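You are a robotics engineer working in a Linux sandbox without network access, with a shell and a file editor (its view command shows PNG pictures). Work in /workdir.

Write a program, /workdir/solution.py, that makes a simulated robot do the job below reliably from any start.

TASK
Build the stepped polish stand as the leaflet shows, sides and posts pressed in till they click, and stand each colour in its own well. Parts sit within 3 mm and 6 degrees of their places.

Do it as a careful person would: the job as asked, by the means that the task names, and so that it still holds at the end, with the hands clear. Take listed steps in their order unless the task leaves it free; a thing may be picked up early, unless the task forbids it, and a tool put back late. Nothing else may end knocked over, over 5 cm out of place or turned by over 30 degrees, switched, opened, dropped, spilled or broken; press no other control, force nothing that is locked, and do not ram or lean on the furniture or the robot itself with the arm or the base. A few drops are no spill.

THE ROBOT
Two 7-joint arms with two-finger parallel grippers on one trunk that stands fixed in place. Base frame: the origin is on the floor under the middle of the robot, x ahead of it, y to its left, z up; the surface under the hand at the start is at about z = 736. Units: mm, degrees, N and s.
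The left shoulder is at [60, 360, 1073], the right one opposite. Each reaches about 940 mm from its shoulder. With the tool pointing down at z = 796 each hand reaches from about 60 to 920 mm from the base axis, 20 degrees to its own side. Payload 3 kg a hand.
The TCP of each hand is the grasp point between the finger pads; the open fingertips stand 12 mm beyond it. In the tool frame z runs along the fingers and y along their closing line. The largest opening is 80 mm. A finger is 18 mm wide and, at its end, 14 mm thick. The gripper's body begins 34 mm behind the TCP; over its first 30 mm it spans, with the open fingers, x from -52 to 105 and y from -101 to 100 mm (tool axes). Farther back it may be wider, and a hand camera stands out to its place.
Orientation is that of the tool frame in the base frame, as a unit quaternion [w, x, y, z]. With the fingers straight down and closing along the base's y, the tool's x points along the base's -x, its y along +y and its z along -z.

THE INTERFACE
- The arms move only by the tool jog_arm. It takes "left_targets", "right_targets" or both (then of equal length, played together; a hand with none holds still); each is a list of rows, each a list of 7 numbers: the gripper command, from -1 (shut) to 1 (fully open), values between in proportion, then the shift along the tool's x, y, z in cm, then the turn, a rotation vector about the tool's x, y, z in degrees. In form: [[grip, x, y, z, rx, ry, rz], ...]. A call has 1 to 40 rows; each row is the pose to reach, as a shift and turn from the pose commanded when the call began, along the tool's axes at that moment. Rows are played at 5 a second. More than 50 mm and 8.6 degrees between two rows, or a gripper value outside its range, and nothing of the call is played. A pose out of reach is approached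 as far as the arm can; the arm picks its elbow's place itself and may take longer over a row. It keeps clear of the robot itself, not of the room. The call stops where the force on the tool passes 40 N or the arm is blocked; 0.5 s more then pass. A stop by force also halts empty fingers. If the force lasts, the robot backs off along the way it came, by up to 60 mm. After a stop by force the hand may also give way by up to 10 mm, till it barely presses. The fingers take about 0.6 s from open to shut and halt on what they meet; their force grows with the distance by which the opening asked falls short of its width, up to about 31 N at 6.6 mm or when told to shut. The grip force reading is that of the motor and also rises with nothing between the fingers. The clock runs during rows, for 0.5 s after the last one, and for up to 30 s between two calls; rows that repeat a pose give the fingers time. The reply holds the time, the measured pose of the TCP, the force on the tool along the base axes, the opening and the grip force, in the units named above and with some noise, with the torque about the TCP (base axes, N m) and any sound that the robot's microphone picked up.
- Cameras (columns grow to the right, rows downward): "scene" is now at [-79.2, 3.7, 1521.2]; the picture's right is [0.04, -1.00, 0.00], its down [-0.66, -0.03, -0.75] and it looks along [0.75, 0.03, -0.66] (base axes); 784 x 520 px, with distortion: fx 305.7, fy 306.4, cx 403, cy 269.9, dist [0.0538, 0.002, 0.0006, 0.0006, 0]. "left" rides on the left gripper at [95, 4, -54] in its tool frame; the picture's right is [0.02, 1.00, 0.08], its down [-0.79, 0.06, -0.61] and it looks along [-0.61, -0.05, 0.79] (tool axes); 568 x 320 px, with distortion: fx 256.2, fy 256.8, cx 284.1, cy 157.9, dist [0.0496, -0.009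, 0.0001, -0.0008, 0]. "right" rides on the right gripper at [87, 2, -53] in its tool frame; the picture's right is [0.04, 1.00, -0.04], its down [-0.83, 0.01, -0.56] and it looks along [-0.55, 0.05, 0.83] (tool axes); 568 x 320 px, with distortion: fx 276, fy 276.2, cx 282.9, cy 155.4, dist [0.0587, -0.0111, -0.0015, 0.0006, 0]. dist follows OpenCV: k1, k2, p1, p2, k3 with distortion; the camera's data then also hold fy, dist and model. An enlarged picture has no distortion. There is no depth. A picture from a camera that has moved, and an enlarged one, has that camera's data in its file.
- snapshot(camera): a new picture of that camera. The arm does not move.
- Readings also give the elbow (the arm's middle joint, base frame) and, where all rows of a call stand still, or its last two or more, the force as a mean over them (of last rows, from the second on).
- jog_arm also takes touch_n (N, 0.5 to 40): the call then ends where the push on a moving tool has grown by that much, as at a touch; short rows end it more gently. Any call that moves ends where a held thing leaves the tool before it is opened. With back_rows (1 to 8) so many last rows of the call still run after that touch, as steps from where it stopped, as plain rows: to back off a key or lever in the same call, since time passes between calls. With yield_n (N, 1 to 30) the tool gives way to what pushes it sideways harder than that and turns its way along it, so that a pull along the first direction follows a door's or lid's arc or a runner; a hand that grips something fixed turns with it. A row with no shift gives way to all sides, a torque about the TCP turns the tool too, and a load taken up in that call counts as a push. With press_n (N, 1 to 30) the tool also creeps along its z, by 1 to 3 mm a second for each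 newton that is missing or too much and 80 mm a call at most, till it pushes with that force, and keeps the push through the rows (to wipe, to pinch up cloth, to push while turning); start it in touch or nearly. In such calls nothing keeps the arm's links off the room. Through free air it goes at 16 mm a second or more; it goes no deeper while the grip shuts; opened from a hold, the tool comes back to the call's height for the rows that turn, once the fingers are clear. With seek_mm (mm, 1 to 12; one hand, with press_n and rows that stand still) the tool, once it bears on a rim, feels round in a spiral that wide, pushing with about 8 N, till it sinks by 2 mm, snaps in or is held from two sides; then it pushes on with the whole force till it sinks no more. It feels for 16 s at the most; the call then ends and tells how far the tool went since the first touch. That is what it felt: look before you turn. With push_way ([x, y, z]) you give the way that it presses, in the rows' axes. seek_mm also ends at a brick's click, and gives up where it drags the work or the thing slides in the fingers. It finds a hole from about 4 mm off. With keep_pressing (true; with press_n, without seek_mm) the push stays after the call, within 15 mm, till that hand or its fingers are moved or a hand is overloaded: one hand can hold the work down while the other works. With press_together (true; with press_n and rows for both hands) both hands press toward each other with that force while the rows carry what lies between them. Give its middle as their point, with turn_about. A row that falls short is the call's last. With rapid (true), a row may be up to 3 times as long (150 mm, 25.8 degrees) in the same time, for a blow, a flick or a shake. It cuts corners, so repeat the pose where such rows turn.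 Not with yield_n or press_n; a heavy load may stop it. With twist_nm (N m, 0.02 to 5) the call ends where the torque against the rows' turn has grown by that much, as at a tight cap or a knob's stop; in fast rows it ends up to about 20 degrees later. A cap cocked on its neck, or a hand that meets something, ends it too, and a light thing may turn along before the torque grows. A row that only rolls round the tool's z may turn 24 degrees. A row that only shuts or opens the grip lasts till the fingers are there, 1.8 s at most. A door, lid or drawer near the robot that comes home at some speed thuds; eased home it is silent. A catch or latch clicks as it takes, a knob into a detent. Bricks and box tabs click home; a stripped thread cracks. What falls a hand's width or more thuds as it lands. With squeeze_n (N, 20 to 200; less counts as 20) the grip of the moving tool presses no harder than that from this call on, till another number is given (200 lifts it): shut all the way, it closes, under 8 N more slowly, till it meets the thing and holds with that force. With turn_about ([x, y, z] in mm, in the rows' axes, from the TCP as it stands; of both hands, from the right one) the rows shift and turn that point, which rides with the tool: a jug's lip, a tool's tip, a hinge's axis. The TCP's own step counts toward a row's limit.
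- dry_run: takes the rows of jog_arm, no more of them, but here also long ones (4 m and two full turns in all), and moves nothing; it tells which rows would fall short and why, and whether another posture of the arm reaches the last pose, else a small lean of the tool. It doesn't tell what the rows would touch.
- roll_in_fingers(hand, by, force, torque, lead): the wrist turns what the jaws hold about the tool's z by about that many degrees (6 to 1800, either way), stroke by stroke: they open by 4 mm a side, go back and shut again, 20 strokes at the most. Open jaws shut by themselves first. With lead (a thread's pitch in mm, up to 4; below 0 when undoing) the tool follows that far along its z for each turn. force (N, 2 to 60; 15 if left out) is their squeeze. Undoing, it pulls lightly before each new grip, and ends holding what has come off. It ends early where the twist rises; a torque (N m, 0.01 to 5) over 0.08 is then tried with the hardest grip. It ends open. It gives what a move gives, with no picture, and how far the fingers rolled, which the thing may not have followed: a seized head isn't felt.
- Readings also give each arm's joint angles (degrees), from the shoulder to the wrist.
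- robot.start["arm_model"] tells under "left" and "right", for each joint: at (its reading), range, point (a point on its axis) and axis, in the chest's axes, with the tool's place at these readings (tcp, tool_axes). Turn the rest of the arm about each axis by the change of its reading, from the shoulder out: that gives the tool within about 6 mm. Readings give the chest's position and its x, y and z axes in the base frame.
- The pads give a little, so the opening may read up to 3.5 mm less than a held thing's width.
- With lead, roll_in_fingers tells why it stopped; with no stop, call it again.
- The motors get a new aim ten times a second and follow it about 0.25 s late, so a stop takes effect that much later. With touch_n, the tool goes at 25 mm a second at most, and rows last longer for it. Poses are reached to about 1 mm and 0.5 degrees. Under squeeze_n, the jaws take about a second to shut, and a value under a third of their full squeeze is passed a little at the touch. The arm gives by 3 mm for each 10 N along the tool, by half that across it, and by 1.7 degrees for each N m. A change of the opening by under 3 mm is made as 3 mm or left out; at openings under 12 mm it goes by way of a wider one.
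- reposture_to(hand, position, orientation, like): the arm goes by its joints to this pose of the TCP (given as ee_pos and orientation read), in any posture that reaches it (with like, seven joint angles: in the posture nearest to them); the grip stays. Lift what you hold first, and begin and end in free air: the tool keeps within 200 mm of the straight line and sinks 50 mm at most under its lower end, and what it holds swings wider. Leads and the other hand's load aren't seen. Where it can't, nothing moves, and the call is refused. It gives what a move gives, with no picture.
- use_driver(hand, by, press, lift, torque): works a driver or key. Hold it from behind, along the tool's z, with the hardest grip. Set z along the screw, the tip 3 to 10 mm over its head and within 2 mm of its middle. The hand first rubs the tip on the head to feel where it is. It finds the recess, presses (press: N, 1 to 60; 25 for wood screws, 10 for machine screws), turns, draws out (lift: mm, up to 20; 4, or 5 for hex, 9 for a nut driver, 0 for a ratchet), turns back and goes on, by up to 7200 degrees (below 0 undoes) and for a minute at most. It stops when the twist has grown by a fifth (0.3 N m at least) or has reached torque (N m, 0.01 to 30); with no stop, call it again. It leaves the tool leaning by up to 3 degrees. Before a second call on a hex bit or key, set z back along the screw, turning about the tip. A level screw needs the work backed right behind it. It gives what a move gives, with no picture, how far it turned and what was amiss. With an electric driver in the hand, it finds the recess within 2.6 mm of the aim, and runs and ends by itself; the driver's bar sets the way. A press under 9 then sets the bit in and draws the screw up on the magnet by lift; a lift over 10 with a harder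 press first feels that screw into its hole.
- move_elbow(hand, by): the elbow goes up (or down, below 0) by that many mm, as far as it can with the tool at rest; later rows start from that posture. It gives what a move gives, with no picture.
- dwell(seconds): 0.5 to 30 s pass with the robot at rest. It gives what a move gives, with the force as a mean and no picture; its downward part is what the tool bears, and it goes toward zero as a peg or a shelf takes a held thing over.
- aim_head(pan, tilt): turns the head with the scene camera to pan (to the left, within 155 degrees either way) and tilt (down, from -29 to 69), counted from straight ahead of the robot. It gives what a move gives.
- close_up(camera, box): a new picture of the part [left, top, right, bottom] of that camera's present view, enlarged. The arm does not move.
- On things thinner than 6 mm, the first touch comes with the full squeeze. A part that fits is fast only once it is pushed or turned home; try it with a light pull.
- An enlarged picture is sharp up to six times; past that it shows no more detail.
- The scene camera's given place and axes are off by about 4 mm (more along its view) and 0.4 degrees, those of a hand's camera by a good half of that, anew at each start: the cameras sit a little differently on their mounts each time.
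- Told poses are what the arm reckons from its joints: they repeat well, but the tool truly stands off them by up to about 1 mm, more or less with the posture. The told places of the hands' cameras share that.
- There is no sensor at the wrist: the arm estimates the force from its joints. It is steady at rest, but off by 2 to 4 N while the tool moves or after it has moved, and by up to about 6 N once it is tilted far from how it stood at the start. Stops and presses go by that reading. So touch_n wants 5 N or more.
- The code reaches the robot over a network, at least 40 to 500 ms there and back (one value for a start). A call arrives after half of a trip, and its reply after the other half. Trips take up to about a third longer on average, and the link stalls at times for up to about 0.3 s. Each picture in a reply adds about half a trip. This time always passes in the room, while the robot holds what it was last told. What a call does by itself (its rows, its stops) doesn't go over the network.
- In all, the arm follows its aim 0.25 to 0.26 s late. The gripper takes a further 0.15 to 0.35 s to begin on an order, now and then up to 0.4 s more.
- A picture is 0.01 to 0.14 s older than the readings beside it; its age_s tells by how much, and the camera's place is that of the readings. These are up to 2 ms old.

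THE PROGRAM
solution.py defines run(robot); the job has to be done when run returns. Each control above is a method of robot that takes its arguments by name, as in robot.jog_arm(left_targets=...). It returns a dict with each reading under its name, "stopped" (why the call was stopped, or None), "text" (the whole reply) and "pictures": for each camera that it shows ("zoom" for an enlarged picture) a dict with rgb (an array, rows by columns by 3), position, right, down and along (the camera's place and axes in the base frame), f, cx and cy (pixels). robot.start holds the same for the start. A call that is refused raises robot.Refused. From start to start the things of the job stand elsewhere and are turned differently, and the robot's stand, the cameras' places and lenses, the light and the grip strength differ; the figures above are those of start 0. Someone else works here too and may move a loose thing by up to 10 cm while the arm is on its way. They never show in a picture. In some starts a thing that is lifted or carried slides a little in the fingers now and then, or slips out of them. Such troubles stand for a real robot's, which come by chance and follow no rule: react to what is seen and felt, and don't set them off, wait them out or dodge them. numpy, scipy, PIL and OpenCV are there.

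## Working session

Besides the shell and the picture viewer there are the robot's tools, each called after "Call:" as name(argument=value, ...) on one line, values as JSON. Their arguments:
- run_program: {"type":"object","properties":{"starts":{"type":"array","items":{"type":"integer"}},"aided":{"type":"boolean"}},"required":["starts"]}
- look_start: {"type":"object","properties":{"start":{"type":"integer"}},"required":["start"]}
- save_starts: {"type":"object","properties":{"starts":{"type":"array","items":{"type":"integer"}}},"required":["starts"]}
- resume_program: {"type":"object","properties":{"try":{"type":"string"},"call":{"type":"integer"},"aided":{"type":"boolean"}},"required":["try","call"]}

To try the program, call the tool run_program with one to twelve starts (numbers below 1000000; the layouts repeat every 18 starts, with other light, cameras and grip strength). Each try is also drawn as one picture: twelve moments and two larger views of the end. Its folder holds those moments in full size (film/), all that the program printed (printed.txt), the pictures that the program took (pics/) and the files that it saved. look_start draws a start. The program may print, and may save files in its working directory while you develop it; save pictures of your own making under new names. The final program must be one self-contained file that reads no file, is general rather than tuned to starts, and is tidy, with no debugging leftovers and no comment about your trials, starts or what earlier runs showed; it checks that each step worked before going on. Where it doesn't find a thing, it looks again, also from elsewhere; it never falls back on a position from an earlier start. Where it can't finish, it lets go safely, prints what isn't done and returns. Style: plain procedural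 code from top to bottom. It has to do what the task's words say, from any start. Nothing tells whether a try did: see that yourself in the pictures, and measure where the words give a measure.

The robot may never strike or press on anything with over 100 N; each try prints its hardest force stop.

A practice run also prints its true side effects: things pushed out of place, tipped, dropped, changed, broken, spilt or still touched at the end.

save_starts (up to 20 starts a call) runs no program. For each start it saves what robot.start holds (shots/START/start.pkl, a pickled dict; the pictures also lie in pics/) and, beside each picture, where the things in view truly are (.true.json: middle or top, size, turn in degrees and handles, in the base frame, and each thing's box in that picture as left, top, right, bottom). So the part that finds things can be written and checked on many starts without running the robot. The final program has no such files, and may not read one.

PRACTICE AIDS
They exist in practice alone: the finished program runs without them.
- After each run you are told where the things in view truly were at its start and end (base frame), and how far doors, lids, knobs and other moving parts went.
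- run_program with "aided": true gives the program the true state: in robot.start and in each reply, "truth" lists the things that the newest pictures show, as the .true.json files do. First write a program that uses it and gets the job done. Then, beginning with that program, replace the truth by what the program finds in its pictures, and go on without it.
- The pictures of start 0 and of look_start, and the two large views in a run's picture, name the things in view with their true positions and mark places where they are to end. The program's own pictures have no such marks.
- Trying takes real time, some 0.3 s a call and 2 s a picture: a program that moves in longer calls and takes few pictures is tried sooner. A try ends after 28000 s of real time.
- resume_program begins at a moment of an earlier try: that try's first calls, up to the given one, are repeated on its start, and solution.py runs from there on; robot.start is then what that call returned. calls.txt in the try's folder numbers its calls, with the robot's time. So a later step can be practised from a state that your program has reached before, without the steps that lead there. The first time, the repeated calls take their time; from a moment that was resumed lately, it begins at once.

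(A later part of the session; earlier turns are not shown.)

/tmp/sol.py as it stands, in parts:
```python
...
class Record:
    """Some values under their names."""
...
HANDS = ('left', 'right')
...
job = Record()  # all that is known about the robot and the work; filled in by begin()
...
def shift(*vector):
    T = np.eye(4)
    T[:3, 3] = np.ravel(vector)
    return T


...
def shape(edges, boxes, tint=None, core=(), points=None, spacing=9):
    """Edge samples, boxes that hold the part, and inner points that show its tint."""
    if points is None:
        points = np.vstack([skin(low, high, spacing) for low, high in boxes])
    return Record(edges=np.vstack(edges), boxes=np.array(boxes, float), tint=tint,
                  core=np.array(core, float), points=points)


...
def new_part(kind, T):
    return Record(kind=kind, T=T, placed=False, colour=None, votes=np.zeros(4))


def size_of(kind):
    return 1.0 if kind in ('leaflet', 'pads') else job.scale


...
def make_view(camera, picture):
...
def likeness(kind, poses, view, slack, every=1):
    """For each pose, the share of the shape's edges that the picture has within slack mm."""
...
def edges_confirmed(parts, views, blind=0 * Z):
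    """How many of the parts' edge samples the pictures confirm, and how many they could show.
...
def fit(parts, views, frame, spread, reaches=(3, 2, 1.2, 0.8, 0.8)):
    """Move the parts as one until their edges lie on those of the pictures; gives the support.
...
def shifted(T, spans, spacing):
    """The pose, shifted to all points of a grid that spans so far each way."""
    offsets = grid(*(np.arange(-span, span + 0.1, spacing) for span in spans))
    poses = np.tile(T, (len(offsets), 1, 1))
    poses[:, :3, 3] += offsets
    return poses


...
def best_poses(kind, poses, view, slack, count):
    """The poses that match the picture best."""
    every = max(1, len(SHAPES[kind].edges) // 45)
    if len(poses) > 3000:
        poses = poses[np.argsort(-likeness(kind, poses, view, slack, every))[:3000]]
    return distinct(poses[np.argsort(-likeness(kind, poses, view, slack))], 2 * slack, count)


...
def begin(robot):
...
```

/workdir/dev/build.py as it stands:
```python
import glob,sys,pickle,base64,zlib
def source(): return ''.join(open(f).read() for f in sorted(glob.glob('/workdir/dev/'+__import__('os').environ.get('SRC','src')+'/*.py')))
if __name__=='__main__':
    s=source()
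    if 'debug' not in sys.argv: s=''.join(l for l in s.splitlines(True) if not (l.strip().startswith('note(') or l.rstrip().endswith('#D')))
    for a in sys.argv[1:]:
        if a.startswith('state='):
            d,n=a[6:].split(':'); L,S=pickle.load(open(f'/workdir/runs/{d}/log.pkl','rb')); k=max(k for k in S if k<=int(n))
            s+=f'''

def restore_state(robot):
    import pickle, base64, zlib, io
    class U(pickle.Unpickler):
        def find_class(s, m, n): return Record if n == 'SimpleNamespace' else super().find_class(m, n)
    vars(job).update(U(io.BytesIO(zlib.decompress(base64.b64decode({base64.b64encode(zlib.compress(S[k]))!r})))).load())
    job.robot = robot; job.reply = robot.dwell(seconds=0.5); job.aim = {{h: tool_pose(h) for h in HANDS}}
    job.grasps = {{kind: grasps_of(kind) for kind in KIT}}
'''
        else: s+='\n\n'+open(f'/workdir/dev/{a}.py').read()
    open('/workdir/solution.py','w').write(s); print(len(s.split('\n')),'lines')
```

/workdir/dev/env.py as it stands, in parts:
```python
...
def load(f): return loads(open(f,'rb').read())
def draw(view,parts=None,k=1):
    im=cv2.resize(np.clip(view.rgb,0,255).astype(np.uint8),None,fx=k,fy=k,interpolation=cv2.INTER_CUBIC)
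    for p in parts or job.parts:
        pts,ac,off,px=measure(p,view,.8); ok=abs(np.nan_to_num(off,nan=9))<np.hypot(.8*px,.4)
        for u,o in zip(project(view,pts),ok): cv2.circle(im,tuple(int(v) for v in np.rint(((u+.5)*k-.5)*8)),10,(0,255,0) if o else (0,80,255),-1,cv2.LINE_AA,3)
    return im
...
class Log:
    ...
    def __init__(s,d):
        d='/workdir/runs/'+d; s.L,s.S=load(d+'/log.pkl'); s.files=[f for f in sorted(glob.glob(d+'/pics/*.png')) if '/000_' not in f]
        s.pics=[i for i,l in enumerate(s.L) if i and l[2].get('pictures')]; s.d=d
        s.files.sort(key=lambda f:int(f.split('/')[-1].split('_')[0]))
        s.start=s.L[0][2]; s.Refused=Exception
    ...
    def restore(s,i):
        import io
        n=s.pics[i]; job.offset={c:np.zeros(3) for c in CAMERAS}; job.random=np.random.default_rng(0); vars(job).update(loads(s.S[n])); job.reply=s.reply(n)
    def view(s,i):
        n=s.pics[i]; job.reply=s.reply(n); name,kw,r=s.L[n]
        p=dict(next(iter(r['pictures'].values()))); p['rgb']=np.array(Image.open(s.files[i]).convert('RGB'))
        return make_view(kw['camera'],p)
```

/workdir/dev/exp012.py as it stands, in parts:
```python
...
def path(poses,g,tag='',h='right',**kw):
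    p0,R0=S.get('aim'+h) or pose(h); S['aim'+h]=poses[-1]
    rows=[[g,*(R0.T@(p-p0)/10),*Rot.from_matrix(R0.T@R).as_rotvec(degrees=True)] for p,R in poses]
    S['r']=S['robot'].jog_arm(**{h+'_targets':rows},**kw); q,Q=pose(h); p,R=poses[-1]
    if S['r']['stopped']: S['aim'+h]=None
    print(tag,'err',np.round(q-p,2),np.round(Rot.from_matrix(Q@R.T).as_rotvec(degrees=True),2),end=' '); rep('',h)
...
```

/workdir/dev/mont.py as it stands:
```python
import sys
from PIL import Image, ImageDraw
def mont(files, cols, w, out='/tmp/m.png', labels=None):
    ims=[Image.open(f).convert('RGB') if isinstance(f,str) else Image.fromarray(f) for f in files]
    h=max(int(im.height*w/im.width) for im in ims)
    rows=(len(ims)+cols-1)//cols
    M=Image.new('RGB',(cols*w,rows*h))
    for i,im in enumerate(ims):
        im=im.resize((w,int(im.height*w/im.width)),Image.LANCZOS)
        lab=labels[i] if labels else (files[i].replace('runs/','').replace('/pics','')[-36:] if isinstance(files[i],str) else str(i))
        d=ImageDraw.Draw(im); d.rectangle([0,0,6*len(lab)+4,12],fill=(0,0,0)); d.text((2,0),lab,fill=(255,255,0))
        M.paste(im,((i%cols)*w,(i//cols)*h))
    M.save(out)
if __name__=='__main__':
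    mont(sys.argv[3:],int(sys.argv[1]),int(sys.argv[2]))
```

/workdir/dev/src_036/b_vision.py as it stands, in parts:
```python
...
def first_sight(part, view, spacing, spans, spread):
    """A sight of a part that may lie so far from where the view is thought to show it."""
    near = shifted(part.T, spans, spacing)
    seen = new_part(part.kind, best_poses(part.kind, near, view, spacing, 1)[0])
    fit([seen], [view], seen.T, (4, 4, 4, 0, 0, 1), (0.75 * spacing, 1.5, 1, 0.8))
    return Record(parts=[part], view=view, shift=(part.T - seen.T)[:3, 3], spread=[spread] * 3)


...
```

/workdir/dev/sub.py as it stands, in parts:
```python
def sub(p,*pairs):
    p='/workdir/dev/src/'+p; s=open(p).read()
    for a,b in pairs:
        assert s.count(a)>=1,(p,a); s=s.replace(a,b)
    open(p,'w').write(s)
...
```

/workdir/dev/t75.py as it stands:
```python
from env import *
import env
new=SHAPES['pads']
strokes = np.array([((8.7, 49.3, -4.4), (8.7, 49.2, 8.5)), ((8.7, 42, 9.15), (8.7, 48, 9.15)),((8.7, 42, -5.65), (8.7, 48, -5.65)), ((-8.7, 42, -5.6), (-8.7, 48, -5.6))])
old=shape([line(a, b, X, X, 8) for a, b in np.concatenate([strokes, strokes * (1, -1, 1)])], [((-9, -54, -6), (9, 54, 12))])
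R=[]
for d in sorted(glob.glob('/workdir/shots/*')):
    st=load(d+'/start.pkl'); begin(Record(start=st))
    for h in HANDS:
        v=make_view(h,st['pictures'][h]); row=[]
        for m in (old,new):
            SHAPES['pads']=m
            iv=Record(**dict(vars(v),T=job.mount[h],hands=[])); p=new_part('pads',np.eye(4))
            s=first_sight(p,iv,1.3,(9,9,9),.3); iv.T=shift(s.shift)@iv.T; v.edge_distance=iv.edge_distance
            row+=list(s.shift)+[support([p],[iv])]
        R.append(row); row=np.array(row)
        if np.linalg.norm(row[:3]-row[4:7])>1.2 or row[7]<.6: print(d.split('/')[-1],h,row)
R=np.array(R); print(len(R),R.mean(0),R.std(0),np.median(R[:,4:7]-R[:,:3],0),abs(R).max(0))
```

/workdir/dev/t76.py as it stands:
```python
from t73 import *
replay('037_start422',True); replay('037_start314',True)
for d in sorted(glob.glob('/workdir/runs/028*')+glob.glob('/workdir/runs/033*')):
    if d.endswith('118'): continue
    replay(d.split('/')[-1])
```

View /tmp/m.png

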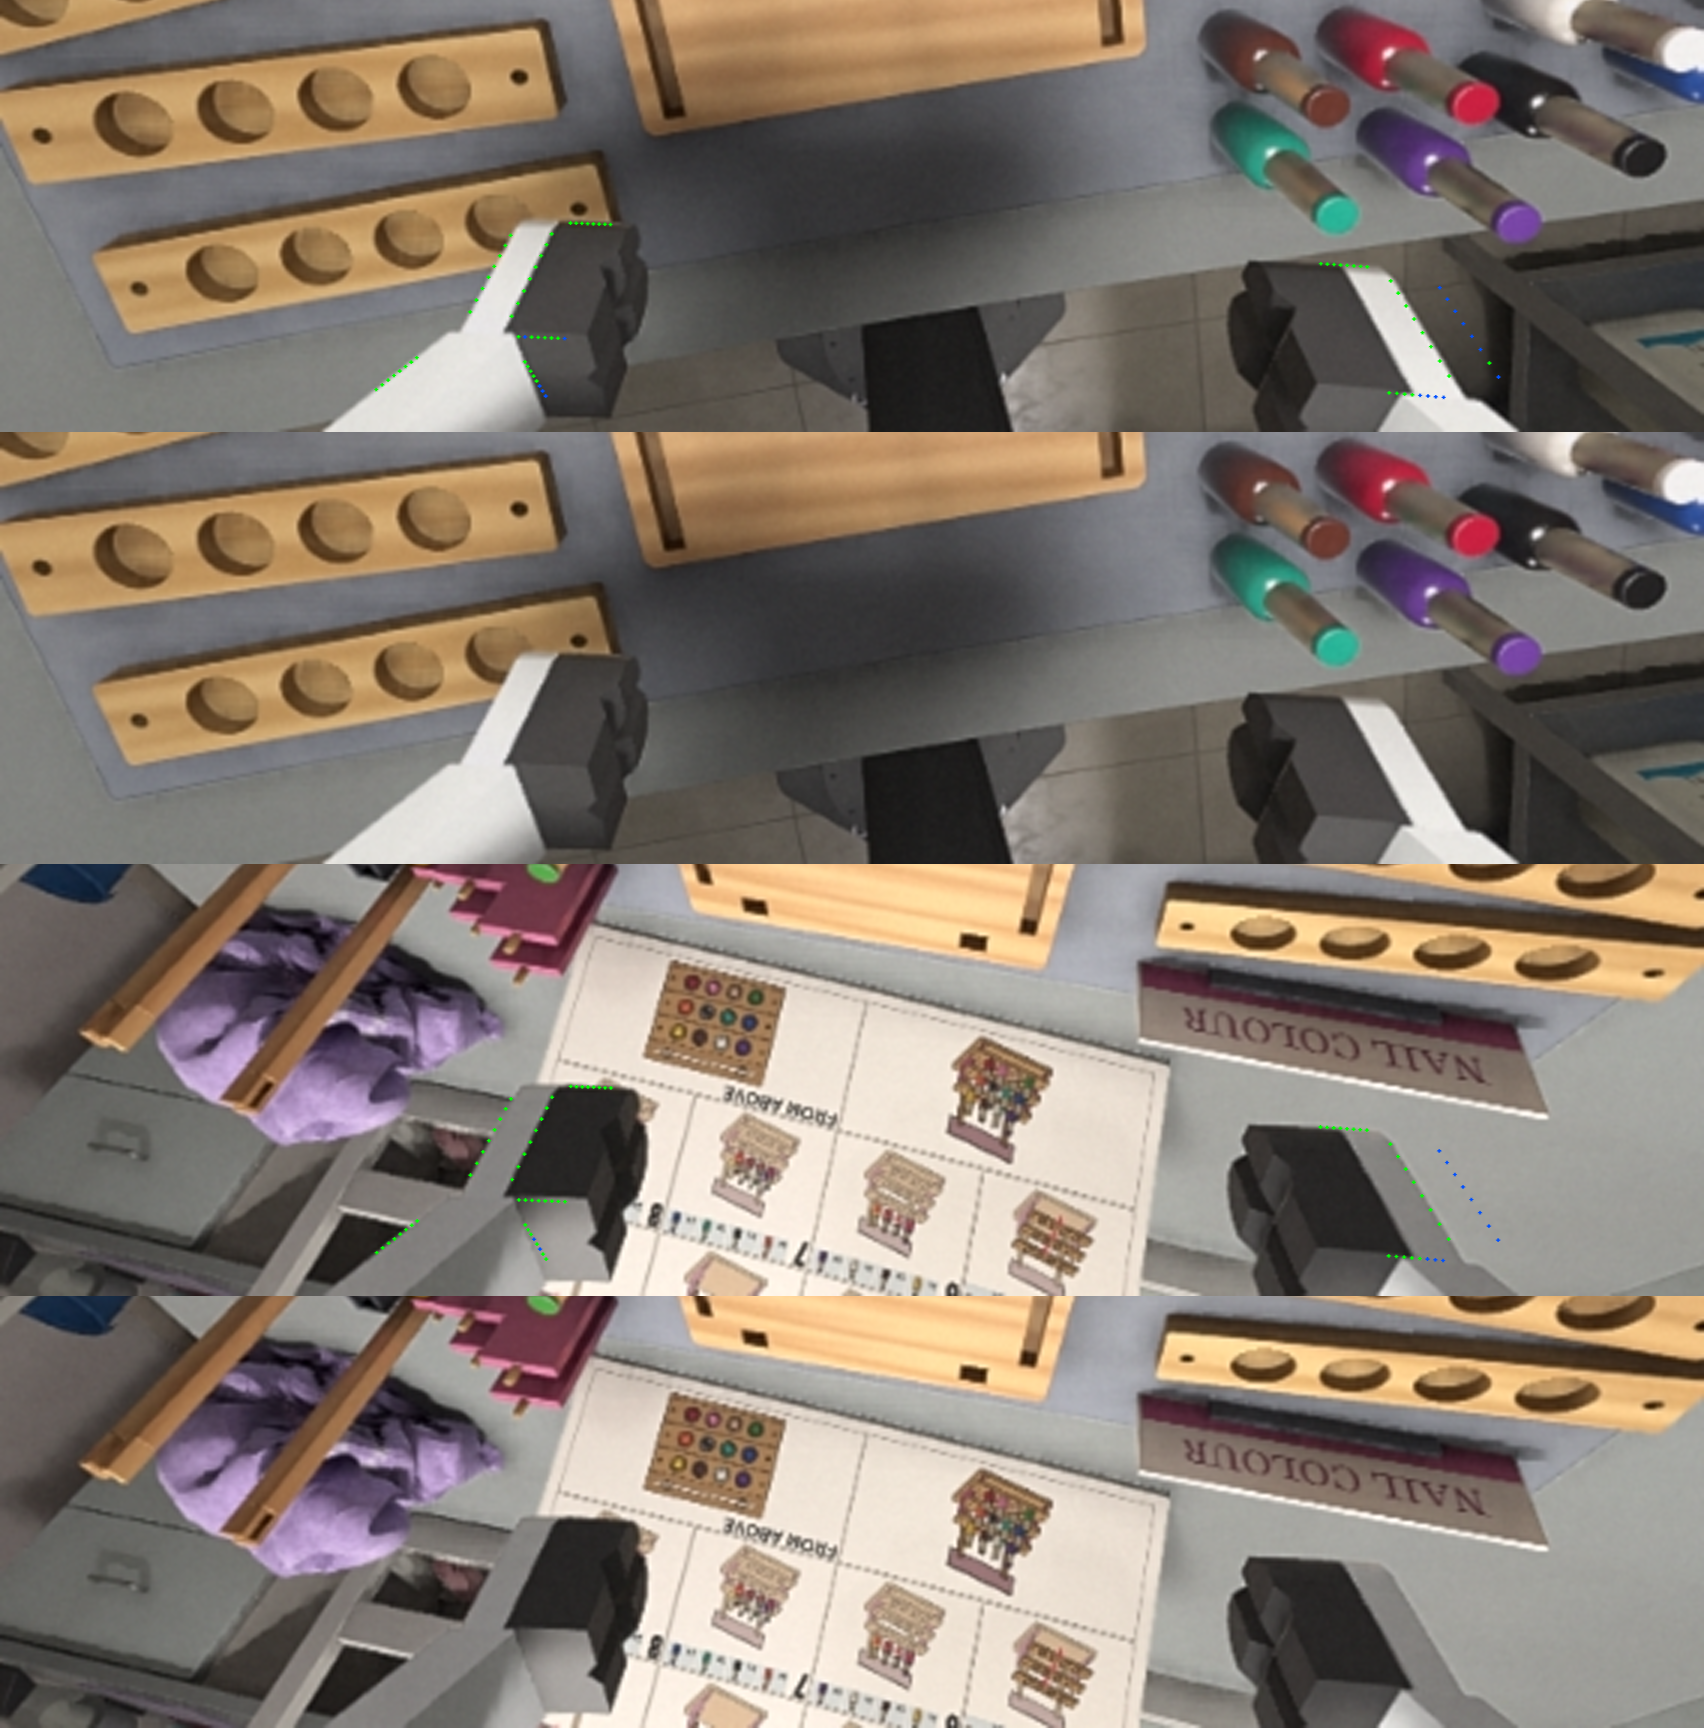

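```bash
cd /workdir/dev && export OMP_NUM_THREADS=1 && grep -n "def distinct" -A16 src/*.py | cut -d- -f3-; grep -n "first_sight" src/*.py; cat > t78.py <<'E'
from env import *
G=Log('037_start422'); G.restore(3)
print(job.scale,size_of('pads'))
for i in (3,4):
    v=G.view(i); h=v.camera
    iv=Record(**dict(vars(v),T=job.mount[h],hands=[]))
    near=shifted(np.eye(4),(9,9,9),1.3)
    for T in best_poses('pads',near,iv,1.3,10):
        p=new_part('pads',T); l=likeness('pads',T[None],iv,1.3)
        s=fit([p],[iv],p.T,(4,4,4,0,0,1),(1,1.5,1,.8))
        print(i,T[:3,3],l,p.T[:3,3],s)
E
python3 t78.py
```

```text
src/b_vision.py:572:def distinct(poses, distance, count):
    """The first so many of the poses, no two of them much alike."""
    chosen = []
    while len(poses) and len(chosen) < count:
        chosen.append(poses[0])
        change = abs(poses - poses[0])
        poses = poses[(change[:, :3, 3].max(1) > distance) | (change[:, :3, :3].max((1, 2)) > 0.4)]
    return chosen


def find_base(wide):
    """The base, roughly, and a close picture of it; its height is yet to be measured."""
    spots = grid(np.arange(250, 1000, 8), np.arange(-800, 800, 8), [745])
    spots = spots[abs(np.hypot(spots[:, 0], spots[:, 1]) - 720) < 280]
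    poses = tinted_poses('base', wide, spots, [turn(Z, yaw) for yaw in range(-70, 71, 4)])
    for T in best_poses('base', poses, wide, 8, 3):
        view = close_up(wide, apply(T, grid((-135, 135), (-160, 160), [10])))
src/b_vision.py:356:def first_sight(part, view, spacing, spans, spread):
src/b_vision.py:369:    sights = [first_sight(base, view, 5, (75, 75, 25), 0.3) for view in views]
src/b_vision.py:374:            sights.append(first_sight(new_part('pads', np.eye(4)), in_tool, 1.3, (9, 9, 9), 0.3))
0.92 1.0
3 [-3.8  1.4  7.9] [0.65] [-2.93  1.89  7.36] 0.7613809275083467
3 [1.4 4.  5.3] [0.55] [0.94 3.7  5.56] 0.5882491249013033
3 [7.9 7.9 0.1] [0.53] [7.69 7.21 0.45] 0.5476320767070146
3 [-3.8 -2.5  7.9] [0.52] [-2.91 -2.74  7.43] 0.6236693161710459
3 [5.3 6.6 1.4] [0.51] [5.16 6.34 1.07] 0.6710702780893272
3 [-2.5  2.7  5.3] [0.47] [-2.52  2.16  6.36] 0.6785875733108662
3 [ 0.1 -5.1  5.3] [0.42] [ 0.08 -4.55  5.3 ] 0.44048667039477263
3 [ 2.7 -6.4  4. ] [0.41] [ 2.74 -6.56  4.04] 0.4941292649170948
3 [-7.7  0.1  7.9] [0.41] [-6.51 -0.04  8.71] 0.7381127990398894
3 [1.4 7.9 7.9] [0.39] [1.13 7.51 8.42] 0.48000959299771095
4 [-3.8  1.4  7.9] [0.65] [-4.9   0.79  8.76] 0.7096926701256729
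4 [-3.8 -2.5  7.9] [0.54] [-2.98 -2.68  7.53] 0.6881868316370162
4 [ 6.6 -9.  -1.2] [0.52] [ 6.5  -9.18 -0.52] 0.7229089727046362
4 [0.1 2.7 5.3] [0.49] [-2.69  1.91  7.09] 0.7857329796231081
4 [4.  5.3 1.4] [0.45] [3.61 5.27 2.12] 0.5853801205231947
4 [7.9 7.9 0.1] [0.44] [2.5  4.41 3.74] 0.5119169412696007
4 [ 6.6 -9.   2.7] [0.44] [ 6.36 -8.43  2.66] 0.5483988814607472
4 [ 0.1 -5.1  5.3] [0.44] [ 0.38 -4.86  4.87] 0.4642967606863819
4 [ 2.7 -6.4  1.4] [0.43] [ 2.7  -6.66  1.46] 0.5542302124068876
4 [ 5.3 -7.7 -5.1] [0.42] [ 5.1  -7.79 -5.29] 0.555576117028958
```

```bash
cd /workdir/dev && export OMP_NUM_THREADS=1 && cat > /tmp/e.py <<'E'
import sys; sys.path.insert(0,'/workdir/dev')
from sub import *
sub('b_vision.py',('''            sights.append(first_sight(new_part('pads', np.eye(4)), in_tool, 1.3, (9, 9, 9), 0.3))
''','''            pads = new_part('pads', np.eye(4))
            sights.append(first_sight(pads, in_tool, 1.3, (14, 9, 17), 0.3))
'''))
E
python3 /tmp/e.py; sed -i 's/s=first_sight(p,iv,1.3,(9,9,9),.3)/s=first_sight(p,iv,1.3,(9,9,9) if m is old else (14,9,17),.3)/; s/row\[7\]<.6/row[7]<.8/' t75.py; (python3 t75.py > /tmp/a.txt &  python3 t76.py > /tmp/b.txt; wait); cat /tmp/a.txt /tmp/b.txt
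```

```text
2011 right [-0.22 -0.69  4.88  0.91 -0.26 -1.33  3.92  0.59]
2016 left [-6.87 -4.14  4.67  0.89 -3.14 -1.91  1.96  0.92]
2017 right [-1.27  3.3   0.15  0.63  2.43  1.42 -1.87  0.88]
2032 left [-6.2   2.55  4.72  0.86 -2.55  0.49  2.3   0.9 ]
2054 left [-3.67  2.71  2.19  0.9   0.19  0.6   0.2   0.83]
6 right [-5.64  2.04  2.86  0.77 -1.79 -0.66  0.23  0.78]
999996 right [ 3.75  7.57  0.26  0.77 -2.64 -1.73  4.39  0.9 ]
168 [-0.72 -0.26 -0.07  0.9  -0.56 -0.35 -0.18  0.92] [2.05 1.61 2.37 0.04 1.91 1.38 2.3  0.04] [ 0.1   0.01 -0.07] [6.87 7.57 6.66 0.94 5.18 4.01 6.61 0.97]
037_start422 min support 0.94 scale 92.00 -> 92.90 z 742.6 [0.99, 0.99, 0.94, 0.96, 0.96, 0.9, 0.9, 0.94, 0.93]
    base scene [-2.78 -1.33  2.67] [0.01 0.01 0.01]
    base left [-11.37  -4.    10.56] [0.04 0.02 0.03]
    base left [-20.33  -8.7    6.31] [-0.02 -0.03 -0.03]
    base right [-16.59  -4.24  -1.56] [-0.05  0.   -0.02]
    base right [-9.66 -5.39 -0.55] [0.03 0.01 0.  ]
    pads left [ 6.57  0.24 -9.85] [-0.04 -0.01 -0.03]
    pads left [ 6.59  0.26 -9.85] [-0.01  0.02 -0.05]
    pads right [-0.78 -1.7   0.53] [ 0.04 -0.   -0.02]
    pads right [-0.81 -1.71  0.57] [0.03 0.01 0.01]
    scene [-0.62 -3.06 -1.04  0.3   0.08 -0.  ] [0. 0. 0.]
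    left [ -0.26   0.07 -11.93   0.19  -0.04   0.2 ] [ 0.07 -0.07 -0.01]
    right [-1.56  0.26  1.03 -0.1  -0.04  0.12] [-0.1   0.04 -0.04]
037_start314 min support 0.94 scale 93.50 -> 92.75 z 743.5 [0.99, 0.99, 0.94, 0.98, 0.99, 0.91, 0.91, 0.92, 0.92]
    base scene [ 1.87  0.94 -1.61] [0.01 0.   0.  ]
    base left [10.29 11.48  6.04] [0.06 0.06 0.11]
    base left [8.08 8.64 5.55] [ 0.03 -0.1  -0.04]
    base right [10.02 13.85  3.16] [-0.11 -0.02 -0.03]
    base right [9.47 7.28 2.75] [ 0.01  0.05 -0.05]
    pads left [-1.03  0.84 -1.73] [-0.09  0.05  0.  ]
    pads left [-1.03  0.93 -1.7 ] [-0.09  0.1   0.01]
    pads right [-0.21 -2.47  0.23] [ 0.09 -0.05 -0.03]
    pads right [-0.23 -2.41  0.21] [ 0.04  0.   -0.03]
    scene [-0.36 -1.38  2.85 -0.57  0.29  0.03] [0. 0. 0.]
    left [ 1.95  2.17 -1.28  0.17 -0.4  -0.08] [ 0.36 -0.14  0.3 ]
    right [-2.47 -0.46  0.61 -0.13 -0.07  0.01] [-0.38  0.12 -0.31]
028_start109 min support 0.94 scale 96.50 -> 96.88 z 752.3 [0.99, 0.99, 0.97, 0.99, 0.94, 0.94, 0.91, 0.94, 0.92]
028_start111 min support 0.94 scale 99.50 -> 99.89 z 752.3 [0.99, 0.99, 0.96, 0.99, 0.94, 0.93, 0.91, 0.93, 0.91]
028_start114 min support 0.90 scale 95.00 -> 96.45 z 739.8 [0.99, 0.99, 0.9, 0.99, 0.96, 0.94, 0.94, 0.95, 0.92]
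028_start115 min support 0.95 scale 98.00 -> 96.32 z 749.2 [0.99, 0.99, 0.95, 0.99, 0.97, 0.94, 0.92, 0.93, 0.9]
028_start116 min support 0.85 scale 93.50 -> 92.75 z 743.7 [0.99, 0.99, 0.92, 0.85, 0.94, 0.91, 0.91, 0.91, 0.87]
028_start120 min support 0.91 scale 96.50 -> 93.99 z 755.1 [0.99, 0.98, 0.96, 0.99, 0.91, 0.92, 0.94, 0.95, 0.92]
028_start124 min support 0.92 scale 99.50 -> 98.34 z 746.4 [0.99, 0.99, 0.92, 0.99, 0.95, 0.91, 0.9, 0.95, 0.93]
033_start198 min support 0.93 scale 92.00 -> 93.16 z 742.4 [0.99, 0.99, 0.97, 0.97, 0.93, 0.91, 0.93, 0.94, 0.95]
033_start200 min support 0.95 scale 96.50 -> 94.89 z 750.7 [0.99, 0.99, 0.98, 0.99, 0.95, 0.85, 0.93, 0.95, 0.92]
033_start202 min support 0.91 scale 95.00 -> 94.31 z 746.0 [0.99, 0.99, 0.91, 0.99, 0.94, 0.92, 0.92, 0.93, 0.92]
033_start203 min support 0.94 scale 96.50 -> 97.64 z 747.8 [0.99, 0.99, 0.96, 0.99, 0.94, 0.92, 0.91, 0.93, 0.91]
033_start204 min support 0.93 scale 95.00 -> 96.67 z 739.8 [0.99, 0.99, 0.94, 0.99, 0.93, 0.94, 0.93, 0.95, 0.91]
033_start206 min support 0.91 scale 93.50 -> 93.02 z 742.6 [0.99, 0.99, 0.91, 0.94, 0.97, 0.91, 0.91, 0.92, 0.85]
033_start207 min support 0.94 scale 98.00 -> 95.87 z 754.1 [0.99, 0.99, 0.94, 0.99, 0.96, 0.92, 0.93, 0.93, 0.94]
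033_start209 min support 0.96 scale 98.00 -> 98.52 z 744.2 [0.99, 0.98, 0.96, 0.97, 0.96, 0.95, 0.93, 0.78, 0.84]
033_start211 min support 0.92 scale 96.50 -> 96.53 z 747.2 [0.99, 0.99, 0.92, 0.99, 0.94, 0.91, 0.91, 0.9, 0.87]
033_start212 min support 0.93 scale 93.50 -> 94.95 z 745.6 [0.99, 0.99, 0.93, 0.99, 0.98, 0.9, 0.93, 0.93, 0.91]
033_start213 min support 0.95 scale 96.50 -> 97.34 z 738.4 [0.99, 0.99, 0.96, 0.99, 0.95, 0.93, 0.95, 0.95, 0.89]
033_start215 min support 0.93 scale 98.00 -> 97.92 z 747.3 [0.99, 0.99, 0.95, 0.98, 0.93, 0.95, 0.95, 0.93, 0.94]
```

```bash
cd /workdir/dev && export OMP_NUM_THREADS=1 && cat > t79.py <<'E'
from env import *
ims=[]
for d,h in (('2011','right'),('6','right'),('2054','left')):
    st=load('/workdir/shots/'+d+'/start.pkl'); begin(Record(start=st))
    v=make_view(h,st['pictures'][h])
    iv=Record(**dict(vars(v),T=job.mount[h],hands=[])); p=new_part('pads',np.eye(4))
    near=shifted(np.eye(4),(14,9,17),1.3)
    for T in best_poses('pads',near,iv,1.3,5):
        q=new_part('pads',T); l=likeness('pads',T[None],iv,1.3)
        s=fit([q],[iv],q.T,(4,4,4,0,0,1),(1,1.5,1,.8))
        print(d,T[:3,3],l,q.T[:3,3],q.T[:3,3]@iv.T[:3,:3],round(s,2),edges_confirmed([q],[iv]))
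    s=first_sight(p,iv,1.3,(14,9,17),.3); iv.T=shift(s.shift)@iv.T
    im=draw(iv,[p],3); ims.append(im[im.shape[0]*55//100:])
Image.fromarray(np.vstack(ims)).save('/tmp/m.png')
E
python3 t79.py
```

```text
2011 [ 0.3  1.4 -4. ] [0.64] [ 0.26  1.33 -3.92] [ 1.52  1.81 -3.41] 0.92 (np.float64(65.03249187905996), np.float64(67.03349162918488))
2011 [ 4.2 -1.2 -6.6] [0.64] [ 3.55 -1.01 -6.12] [-0.89  0.46 -7.07] 0.9 (np.float64(60.02999250374766), np.float64(63.031492128935035))
2011 [-4.9  4.  -1.4] [0.59] [ 0.13  0.63 -4.78] [ 0.87  2.45 -4.07] 0.94 (np.float64(65.03249187905996), np.float64(65.03249187905996))
2011 [ 6.8 -3.8 -7.9] [0.59] [ 6.87 -3.28 -7.89] [ -3.26  -1.17 -10.41] 0.75 (np.float64(50.02499375312305), np.float64(63.031492128935035))
2011 [-2.3  2.7 -2.7] [0.57] [ 0.15  0.61 -4.8 ] [ 0.86  2.44 -4.09] 0.94 (np.float64(65.03249187905996), np.float64(65.03249187905996))
6 [ 1.6  0.1 -0.1] [0.73] [ 1.79  0.67 -0.22] [ 0.64 -1.36 -1.19] 0.82 (np.float64(78.03899025487195), np.float64(91.04548863068395))
6 [ 5.5 -2.5 -2.7] [0.69] [ 5.56 -2.06 -2.88] [-1.93 -2.67 -5.71] 0.79 (np.float64(73.03649087955965), np.float64(88.04398900549657))
6 [ 8.1 -3.8 -4. ] [0.63] [ 7.54 -2.75 -3.35] [-2.63 -3.94 -7.3 ] 0.73 (np.float64(68.03399150424734), np.float64(89.04448888055903))
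6 [-10.1   7.9   6.4] [0.61] [-10.2    7.77   6.41] [ 7.41  3.95 11.61] 0.6 (np.float64(61.030492378810116), np.float64(98.04898775612118))
6 [-1.   2.7  1.2] [0.59] [-2.2   2.78  1.65] [2.68 0.62 2.78] 0.53 (np.float64(50.02499375312305), np.float64(91.04548863068395))
2054 [-1.   0.1 -0.1] [0.52] [-0.19 -0.6  -0.2 ] [-0.58  0.3  -0.12] 0.81 (np.float64(48.02399400299813), np.float64(55.027493128435346))
2054 [ 4.2 -3.8 -2.7] [0.49] [ 3.58 -2.75 -2.14] [-2.61 -1.88 -3.82] 0.79 (np.float64(45.02249437781074), np.float64(53.02649337831043))
2054 [-4.9  2.7  2.5] [0.47] [-4.15  2.14  2.22] [2.   2.37 4.13] 0.6 (np.float64(37.01849537731105), np.float64(58.02899275362274))
2054 [ 6.8 -5.1 -4. ] [0.47] [ 6.57 -4.89 -3.95] [-4.63 -3.45 -7.02] 0.65 (np.float64(36.01799550224859), np.float64(51.02549362818551))
2054 [-4.9 -2.5  2.5] [0.46] [-4.08 -2.78  2.35] [-2.9   2.57  3.85] 0.56 (np.float64(34.01699575212367), np.float64(57.02849287856028))
```

View /tmp/m.png

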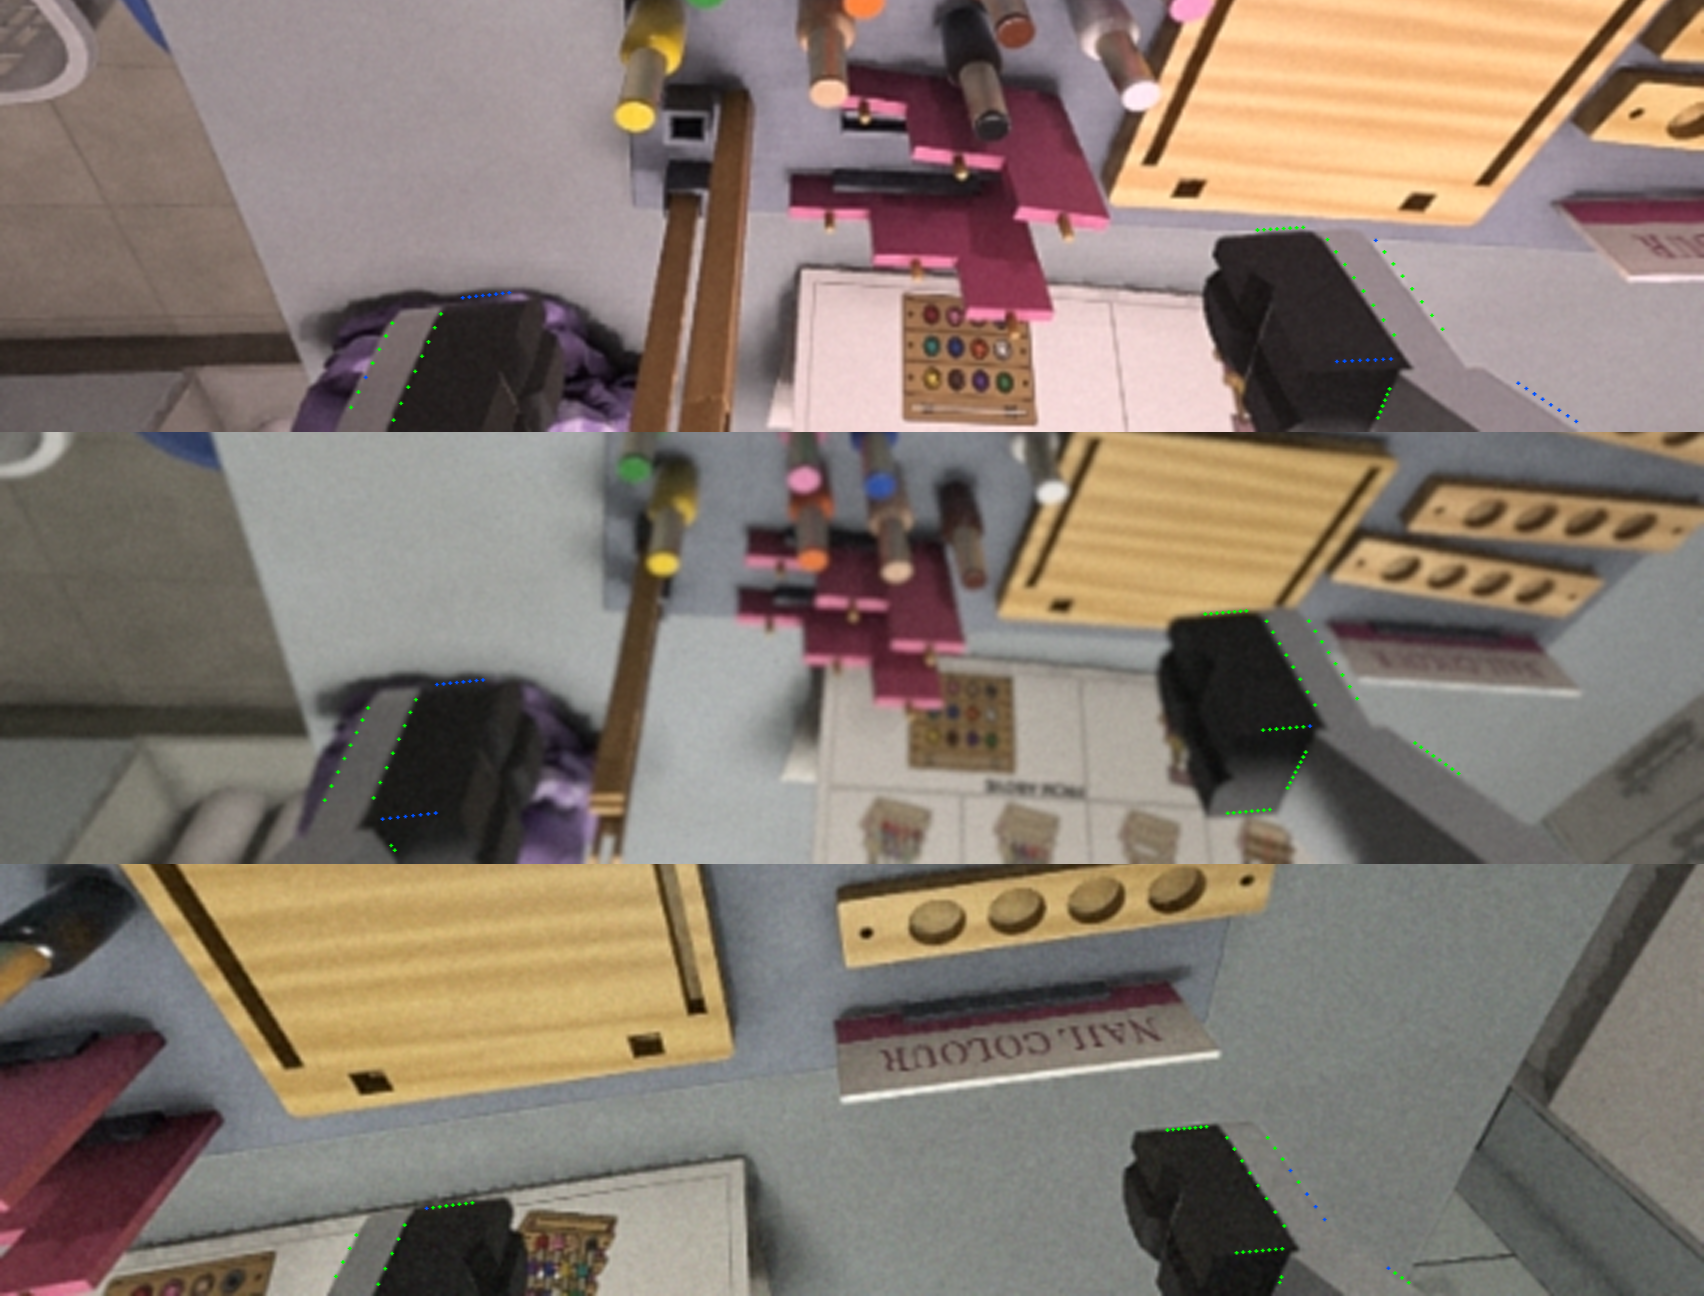

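```bash
cd /workdir/dev && export OMP_NUM_THREADS=1 && cat > /tmp/e.py <<'E'
import sys; sys.path.insert(0,'/workdir/dev')
from sub import *
sub('b_vision.py',('''def first_sight(part, view, spacing, spans, spread):
    """A sight of a part that may lie so far from where the view is thought to show it."""
    near = shifted(part.T, spans, spacing)
    seen = new_part(part.kind, best_poses(part.kind, near, view, spacing, 1)[0])
    fit([seen], [view], seen.T, (4, 4, 4, 0, 0, 1), (0.75 * spacing, 1.5, 1, 0.8))
    return Record(parts=[part], view=view, shift=(part.T - seen.T)[:3, 3], spread=[spread] * 3)
''','''def first_sights(part, views, spacing, spans):
    """Sights of a part that may lie so far from where all these views are thought to show it."""
    near, reaches, results = shifted(part.T, spans, spacing), (0.75 * spacing, 1.5, 1, 0.8), []
    for view in views:
        for T in best_poses(part.kind, near, view, spacing, 3):
            seen = new_part(part.kind, T)
            score = fit([seen], views, T, (4, 4, 4, 0, 0, 1), reaches)
            error = (part.T - seen.T)[:3, 3]
            results.append((score - 0.1 * np.linalg.norm(error / spans), error))
    error = max(results, key=lambda result: result[0])[1]
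    return [Record(parts=[part], view=view, shift=error, spread=[0.3] * 3) for view in views]
'''),('''    sights = [first_sight(base, view, 5, (75, 75, 25), 0.3) for view in views]
    for view in views:
        if view.camera in HANDS:
            mount = job.mount[view.camera] @ job.correction[view.camera]
            in_tool = Record(**dict(vars(view), T=mount, hands=[]))
            pads = new_part('pads', np.eye(4))
            sights.append(first_sight(pads, in_tool, 1.3, (14, 9, 17), 0.3))
''','''    sights = [first_sights(base, [view], 5, (75, 75, 30))[0] for view in views]
    for hand in HANDS:
        own = dict(T=job.mount[hand] @ job.correction[hand], hands=[])
        in_tool = [Record(**dict(vars(view), **own)) for view in views if view.camera == hand]
        sights += first_sights(new_part('pads', np.eye(4)), in_tool, 1.3, (14, 9, 17))
'''))
E
python3 /tmp/e.py; grep -n "calibrate(" -B22 -A10 src/d_survey.py; time python3 t76.py
```

```text
59-            (True, ((40, 40, 100), (-130, 270, 125), (-130, 60, 70), (0, 120, -80))),
60-            (True, ()))
61-
62-
63-def look_at(hand, point, roll, height):
64-    park(OTHER[hand])
65-    travel(hand, viewpoint(hand, point, -roll * OWN_SIDE[hand], height), 80)
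66-    return snapshot(hand)
67-
68-
69-def get_bearings():
70-    """Find the base and the leaflet, and calibrate the three cameras on the base."""
71-    park_both()
72-    job.parts, job.wide = [], snapshot('scene')
73-    job.base, view = find_base(job.wide)
74-    if job.base is None:
75-        pan, tilt = job.robot.start['head pan, tilt'] + job.random.uniform((-20, -10), (20, 10))
76-        job.reply = job.robot.aim_head(pan=float(pan), tilt=float(tilt))
77-        raise Setback('the base was not found')
78-    job.parts, job.mat = [job.base], job.base.T
79-    look_at_leaflet()
80-    views = [look_at(hand, on_mat(0, 0), roll, 240) for hand in HANDS for roll in (115, -75)]
81:    if calibrate(job.base, [view] + views) < 0.7:
82-        raise Setback('the pictures of the base do not agree')
83-    job.mat = job.base.T
84-    job.grasps = {kind: grasps_of(kind) for kind in KIT}
85-
86-
87-def colour_of(part, points, views):
88-    """The colour that the head's camera sees at points of a part; None if they are hidden."""
89-    for view in views:
90-        pixels = project(view, points)
91-        seen = in_picture(view, pixels) & ~hidden(points, view, part)
037_start422 min support 0.94 scale 92.00 -> 92.89 z 742.6 [0.99, 0.99, 0.94, 0.96, 0.96, 0.9, 0.9, 0.94, 0.94]
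    base scene [-2.78 -1.33  2.67] [0.01 0.01 0.01]
    base left [-11.37  -4.    10.56] [0.04 0.02 0.03]
    base left [-20.33  -8.7    6.31] [-0.02 -0.03 -0.03]
    base right [-16.59  -4.24  -1.56] [-0.06  0.   -0.02]
    base right [-9.66 -5.39 -0.55] [0.03 0.01 0.  ]
    pads left [ 6.56  0.26 -9.83] [-0.03 -0.01 -0.03]
    pads left [ 6.56  0.26 -9.83] [-0.01  0.02 -0.05]
    pads right [-0.86 -1.76  0.6 ] [ 0.05  0.   -0.02]
    pads right [-0.86 -1.76  0.6 ] [0.03 0.01 0.01]
    scene [-0.62 -3.07 -1.03  0.3   0.08 -0.  ] [0. 0. 0.]
    left [ -0.25   0.07 -11.93   0.19  -0.04   0.2 ] [ 0.07 -0.07 -0.01]
    right [-1.56  0.26  1.03 -0.1  -0.04  0.12] [-0.1   0.04 -0.04]
037_start314 min support 0.94 scale 93.50 -> 92.75 z 743.3 [0.99, 0.99, 0.94, 0.98, 0.99, 0.94, 0.91, 0.78, 0.9]
    base scene [ 5.3   2.69 -4.63] [0.01 0.   0.  ]
    base left [10.29 11.48  6.04] [0.09 0.06 0.09]
    base left [8.08 8.64 5.55] [ 0.02 -0.08 -0.04]
    base right [  5.61   9.47 -10.86] [-0.14 -0.06 -0.  ]
    base right [9.47 7.28 2.75] [ 0.03  0.07 -0.05]
    pads left [-0.99  0.86 -1.75] [-0.13  0.04  0.02]
    pads left [-0.99  0.86 -1.75] [-0.07  0.08 -0.03]
    pads right [-0.22 -2.44  0.23] [ 0.18 -0.05  0.33]
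    pads right [-0.22 -2.44  0.23] [ 0.01 -0.01 -0.35]
    scene [ 0.11 -1.28  3.15 -0.57  0.26 -0.01] [0. 0. 0.]
    left [ 1.64  2.44 -1.18  0.22 -0.35 -0.13] [ 0.41 -0.07  0.2 ]
    right [-2.33 -0.95  0.98 -0.18 -0.08 -0.03] [-0.44  0.06 -0.21]
028_start109 min support 0.94 scale 96.50 -> 96.88 z 752.3 [0.99, 0.99, 0.96, 0.99, 0.94, 0.94, 0.91, 0.94, 0.92]
028_start111 min support 0.94 scale 99.50 -> 99.89 z 752.3 [0.99, 0.99, 0.96, 0.99, 0.94, 0.93, 0.9, 0.93, 0.9]
028_start114 min support 0.90 scale 95.00 -> 96.45 z 739.9 [0.99, 0.99, 0.9, 0.99, 0.96, 0.93, 0.94, 0.95, 0.92]
028_start115 min support 0.95 scale 98.00 -> 96.32 z 749.2 [0.99, 0.99, 0.95, 0.99, 0.97, 0.94, 0.92, 0.93, 0.9]
028_start116 min support 0.85 scale 93.50 -> 92.75 z 743.8 [0.99, 0.99, 0.92, 0.85, 0.94, 0.91, 0.91, 0.91, 0.87]
028_start120 min support 0.90 scale 96.50 -> 93.99 z 755.0 [0.99, 0.98, 0.96, 0.99, 0.9, 0.92, 0.94, 0.95, 0.92]
028_start124 min support 0.92 scale 99.50 -> 98.34 z 746.4 [0.99, 0.99, 0.92, 0.99, 0.95, 0.91, 0.9, 0.95, 0.95]
033_start198 min support 0.93 scale 92.00 -> 93.16 z 742.4 [0.99, 0.99, 0.97, 0.97, 0.93, 0.91, 0.93, 0.94, 0.95]
033_start200 min support 0.95 scale 96.50 -> 94.89 z 750.7 [0.99, 0.99, 0.97, 0.99, 0.95, 0.85, 0.93, 0.95, 0.92]
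033_start202 min support 0.91 scale 95.00 -> 94.31 z 746.0 [0.99, 0.99, 0.91, 0.99, 0.95, 0.92, 0.92, 0.93, 0.92]
033_start203 min support 0.94 scale 96.50 -> 97.64 z 747.8 [0.99, 0.99, 0.96, 0.99, 0.94, 0.92, 0.91, 0.93, 0.91]
033_start204 min support 0.93 scale 95.00 -> 96.67 z 739.8 [0.99, 0.99, 0.94, 0.99, 0.93, 0.94, 0.94, 0.95, 0.91]
033_start206 min support 0.91 scale 93.50 -> 93.02 z 742.6 [0.99, 0.99, 0.91, 0.94, 0.97, 0.91, 0.9, 0.92, 0.85]
033_start207 min support 0.94 scale 98.00 -> 95.87 z 754.1 [0.99, 0.99, 0.94, 0.99, 0.96, 0.92, 0.93, 0.93, 0.94]
033_start209 min support 0.96 scale 98.00 -> 98.71 z 743.9 [0.99, 0.98, 0.96, 0.96, 0.96, 0.95, 0.94, 0.93, 0.93]
033_start211 min support 0.93 scale 96.50 -> 96.53 z 747.2 [0.99, 0.99, 0.93, 0.99, 0.93, 0.91, 0.91, 0.9, 0.87]
033_start212 min support 0.93 scale 93.50 -> 94.95 z 745.6 [0.99, 0.99, 0.93, 0.99, 0.98, 0.9, 0.93, 0.93, 0.9]
033_start213 min support 0.94 scale 96.50 -> 97.34 z 738.4 [0.99, 0.99, 0.96, 0.99, 0.94, 0.93, 0.95, 0.95, 0.89]
033_start215 min support 0.92 scale 98.00 -> 97.92 z 747.3 [0.99, 0.99, 0.95, 0.98, 0.92, 0.95, 0.95, 0.93, 0.93]
real	1m13.556s
user	1m12.314s
sys	0m1.061s
```

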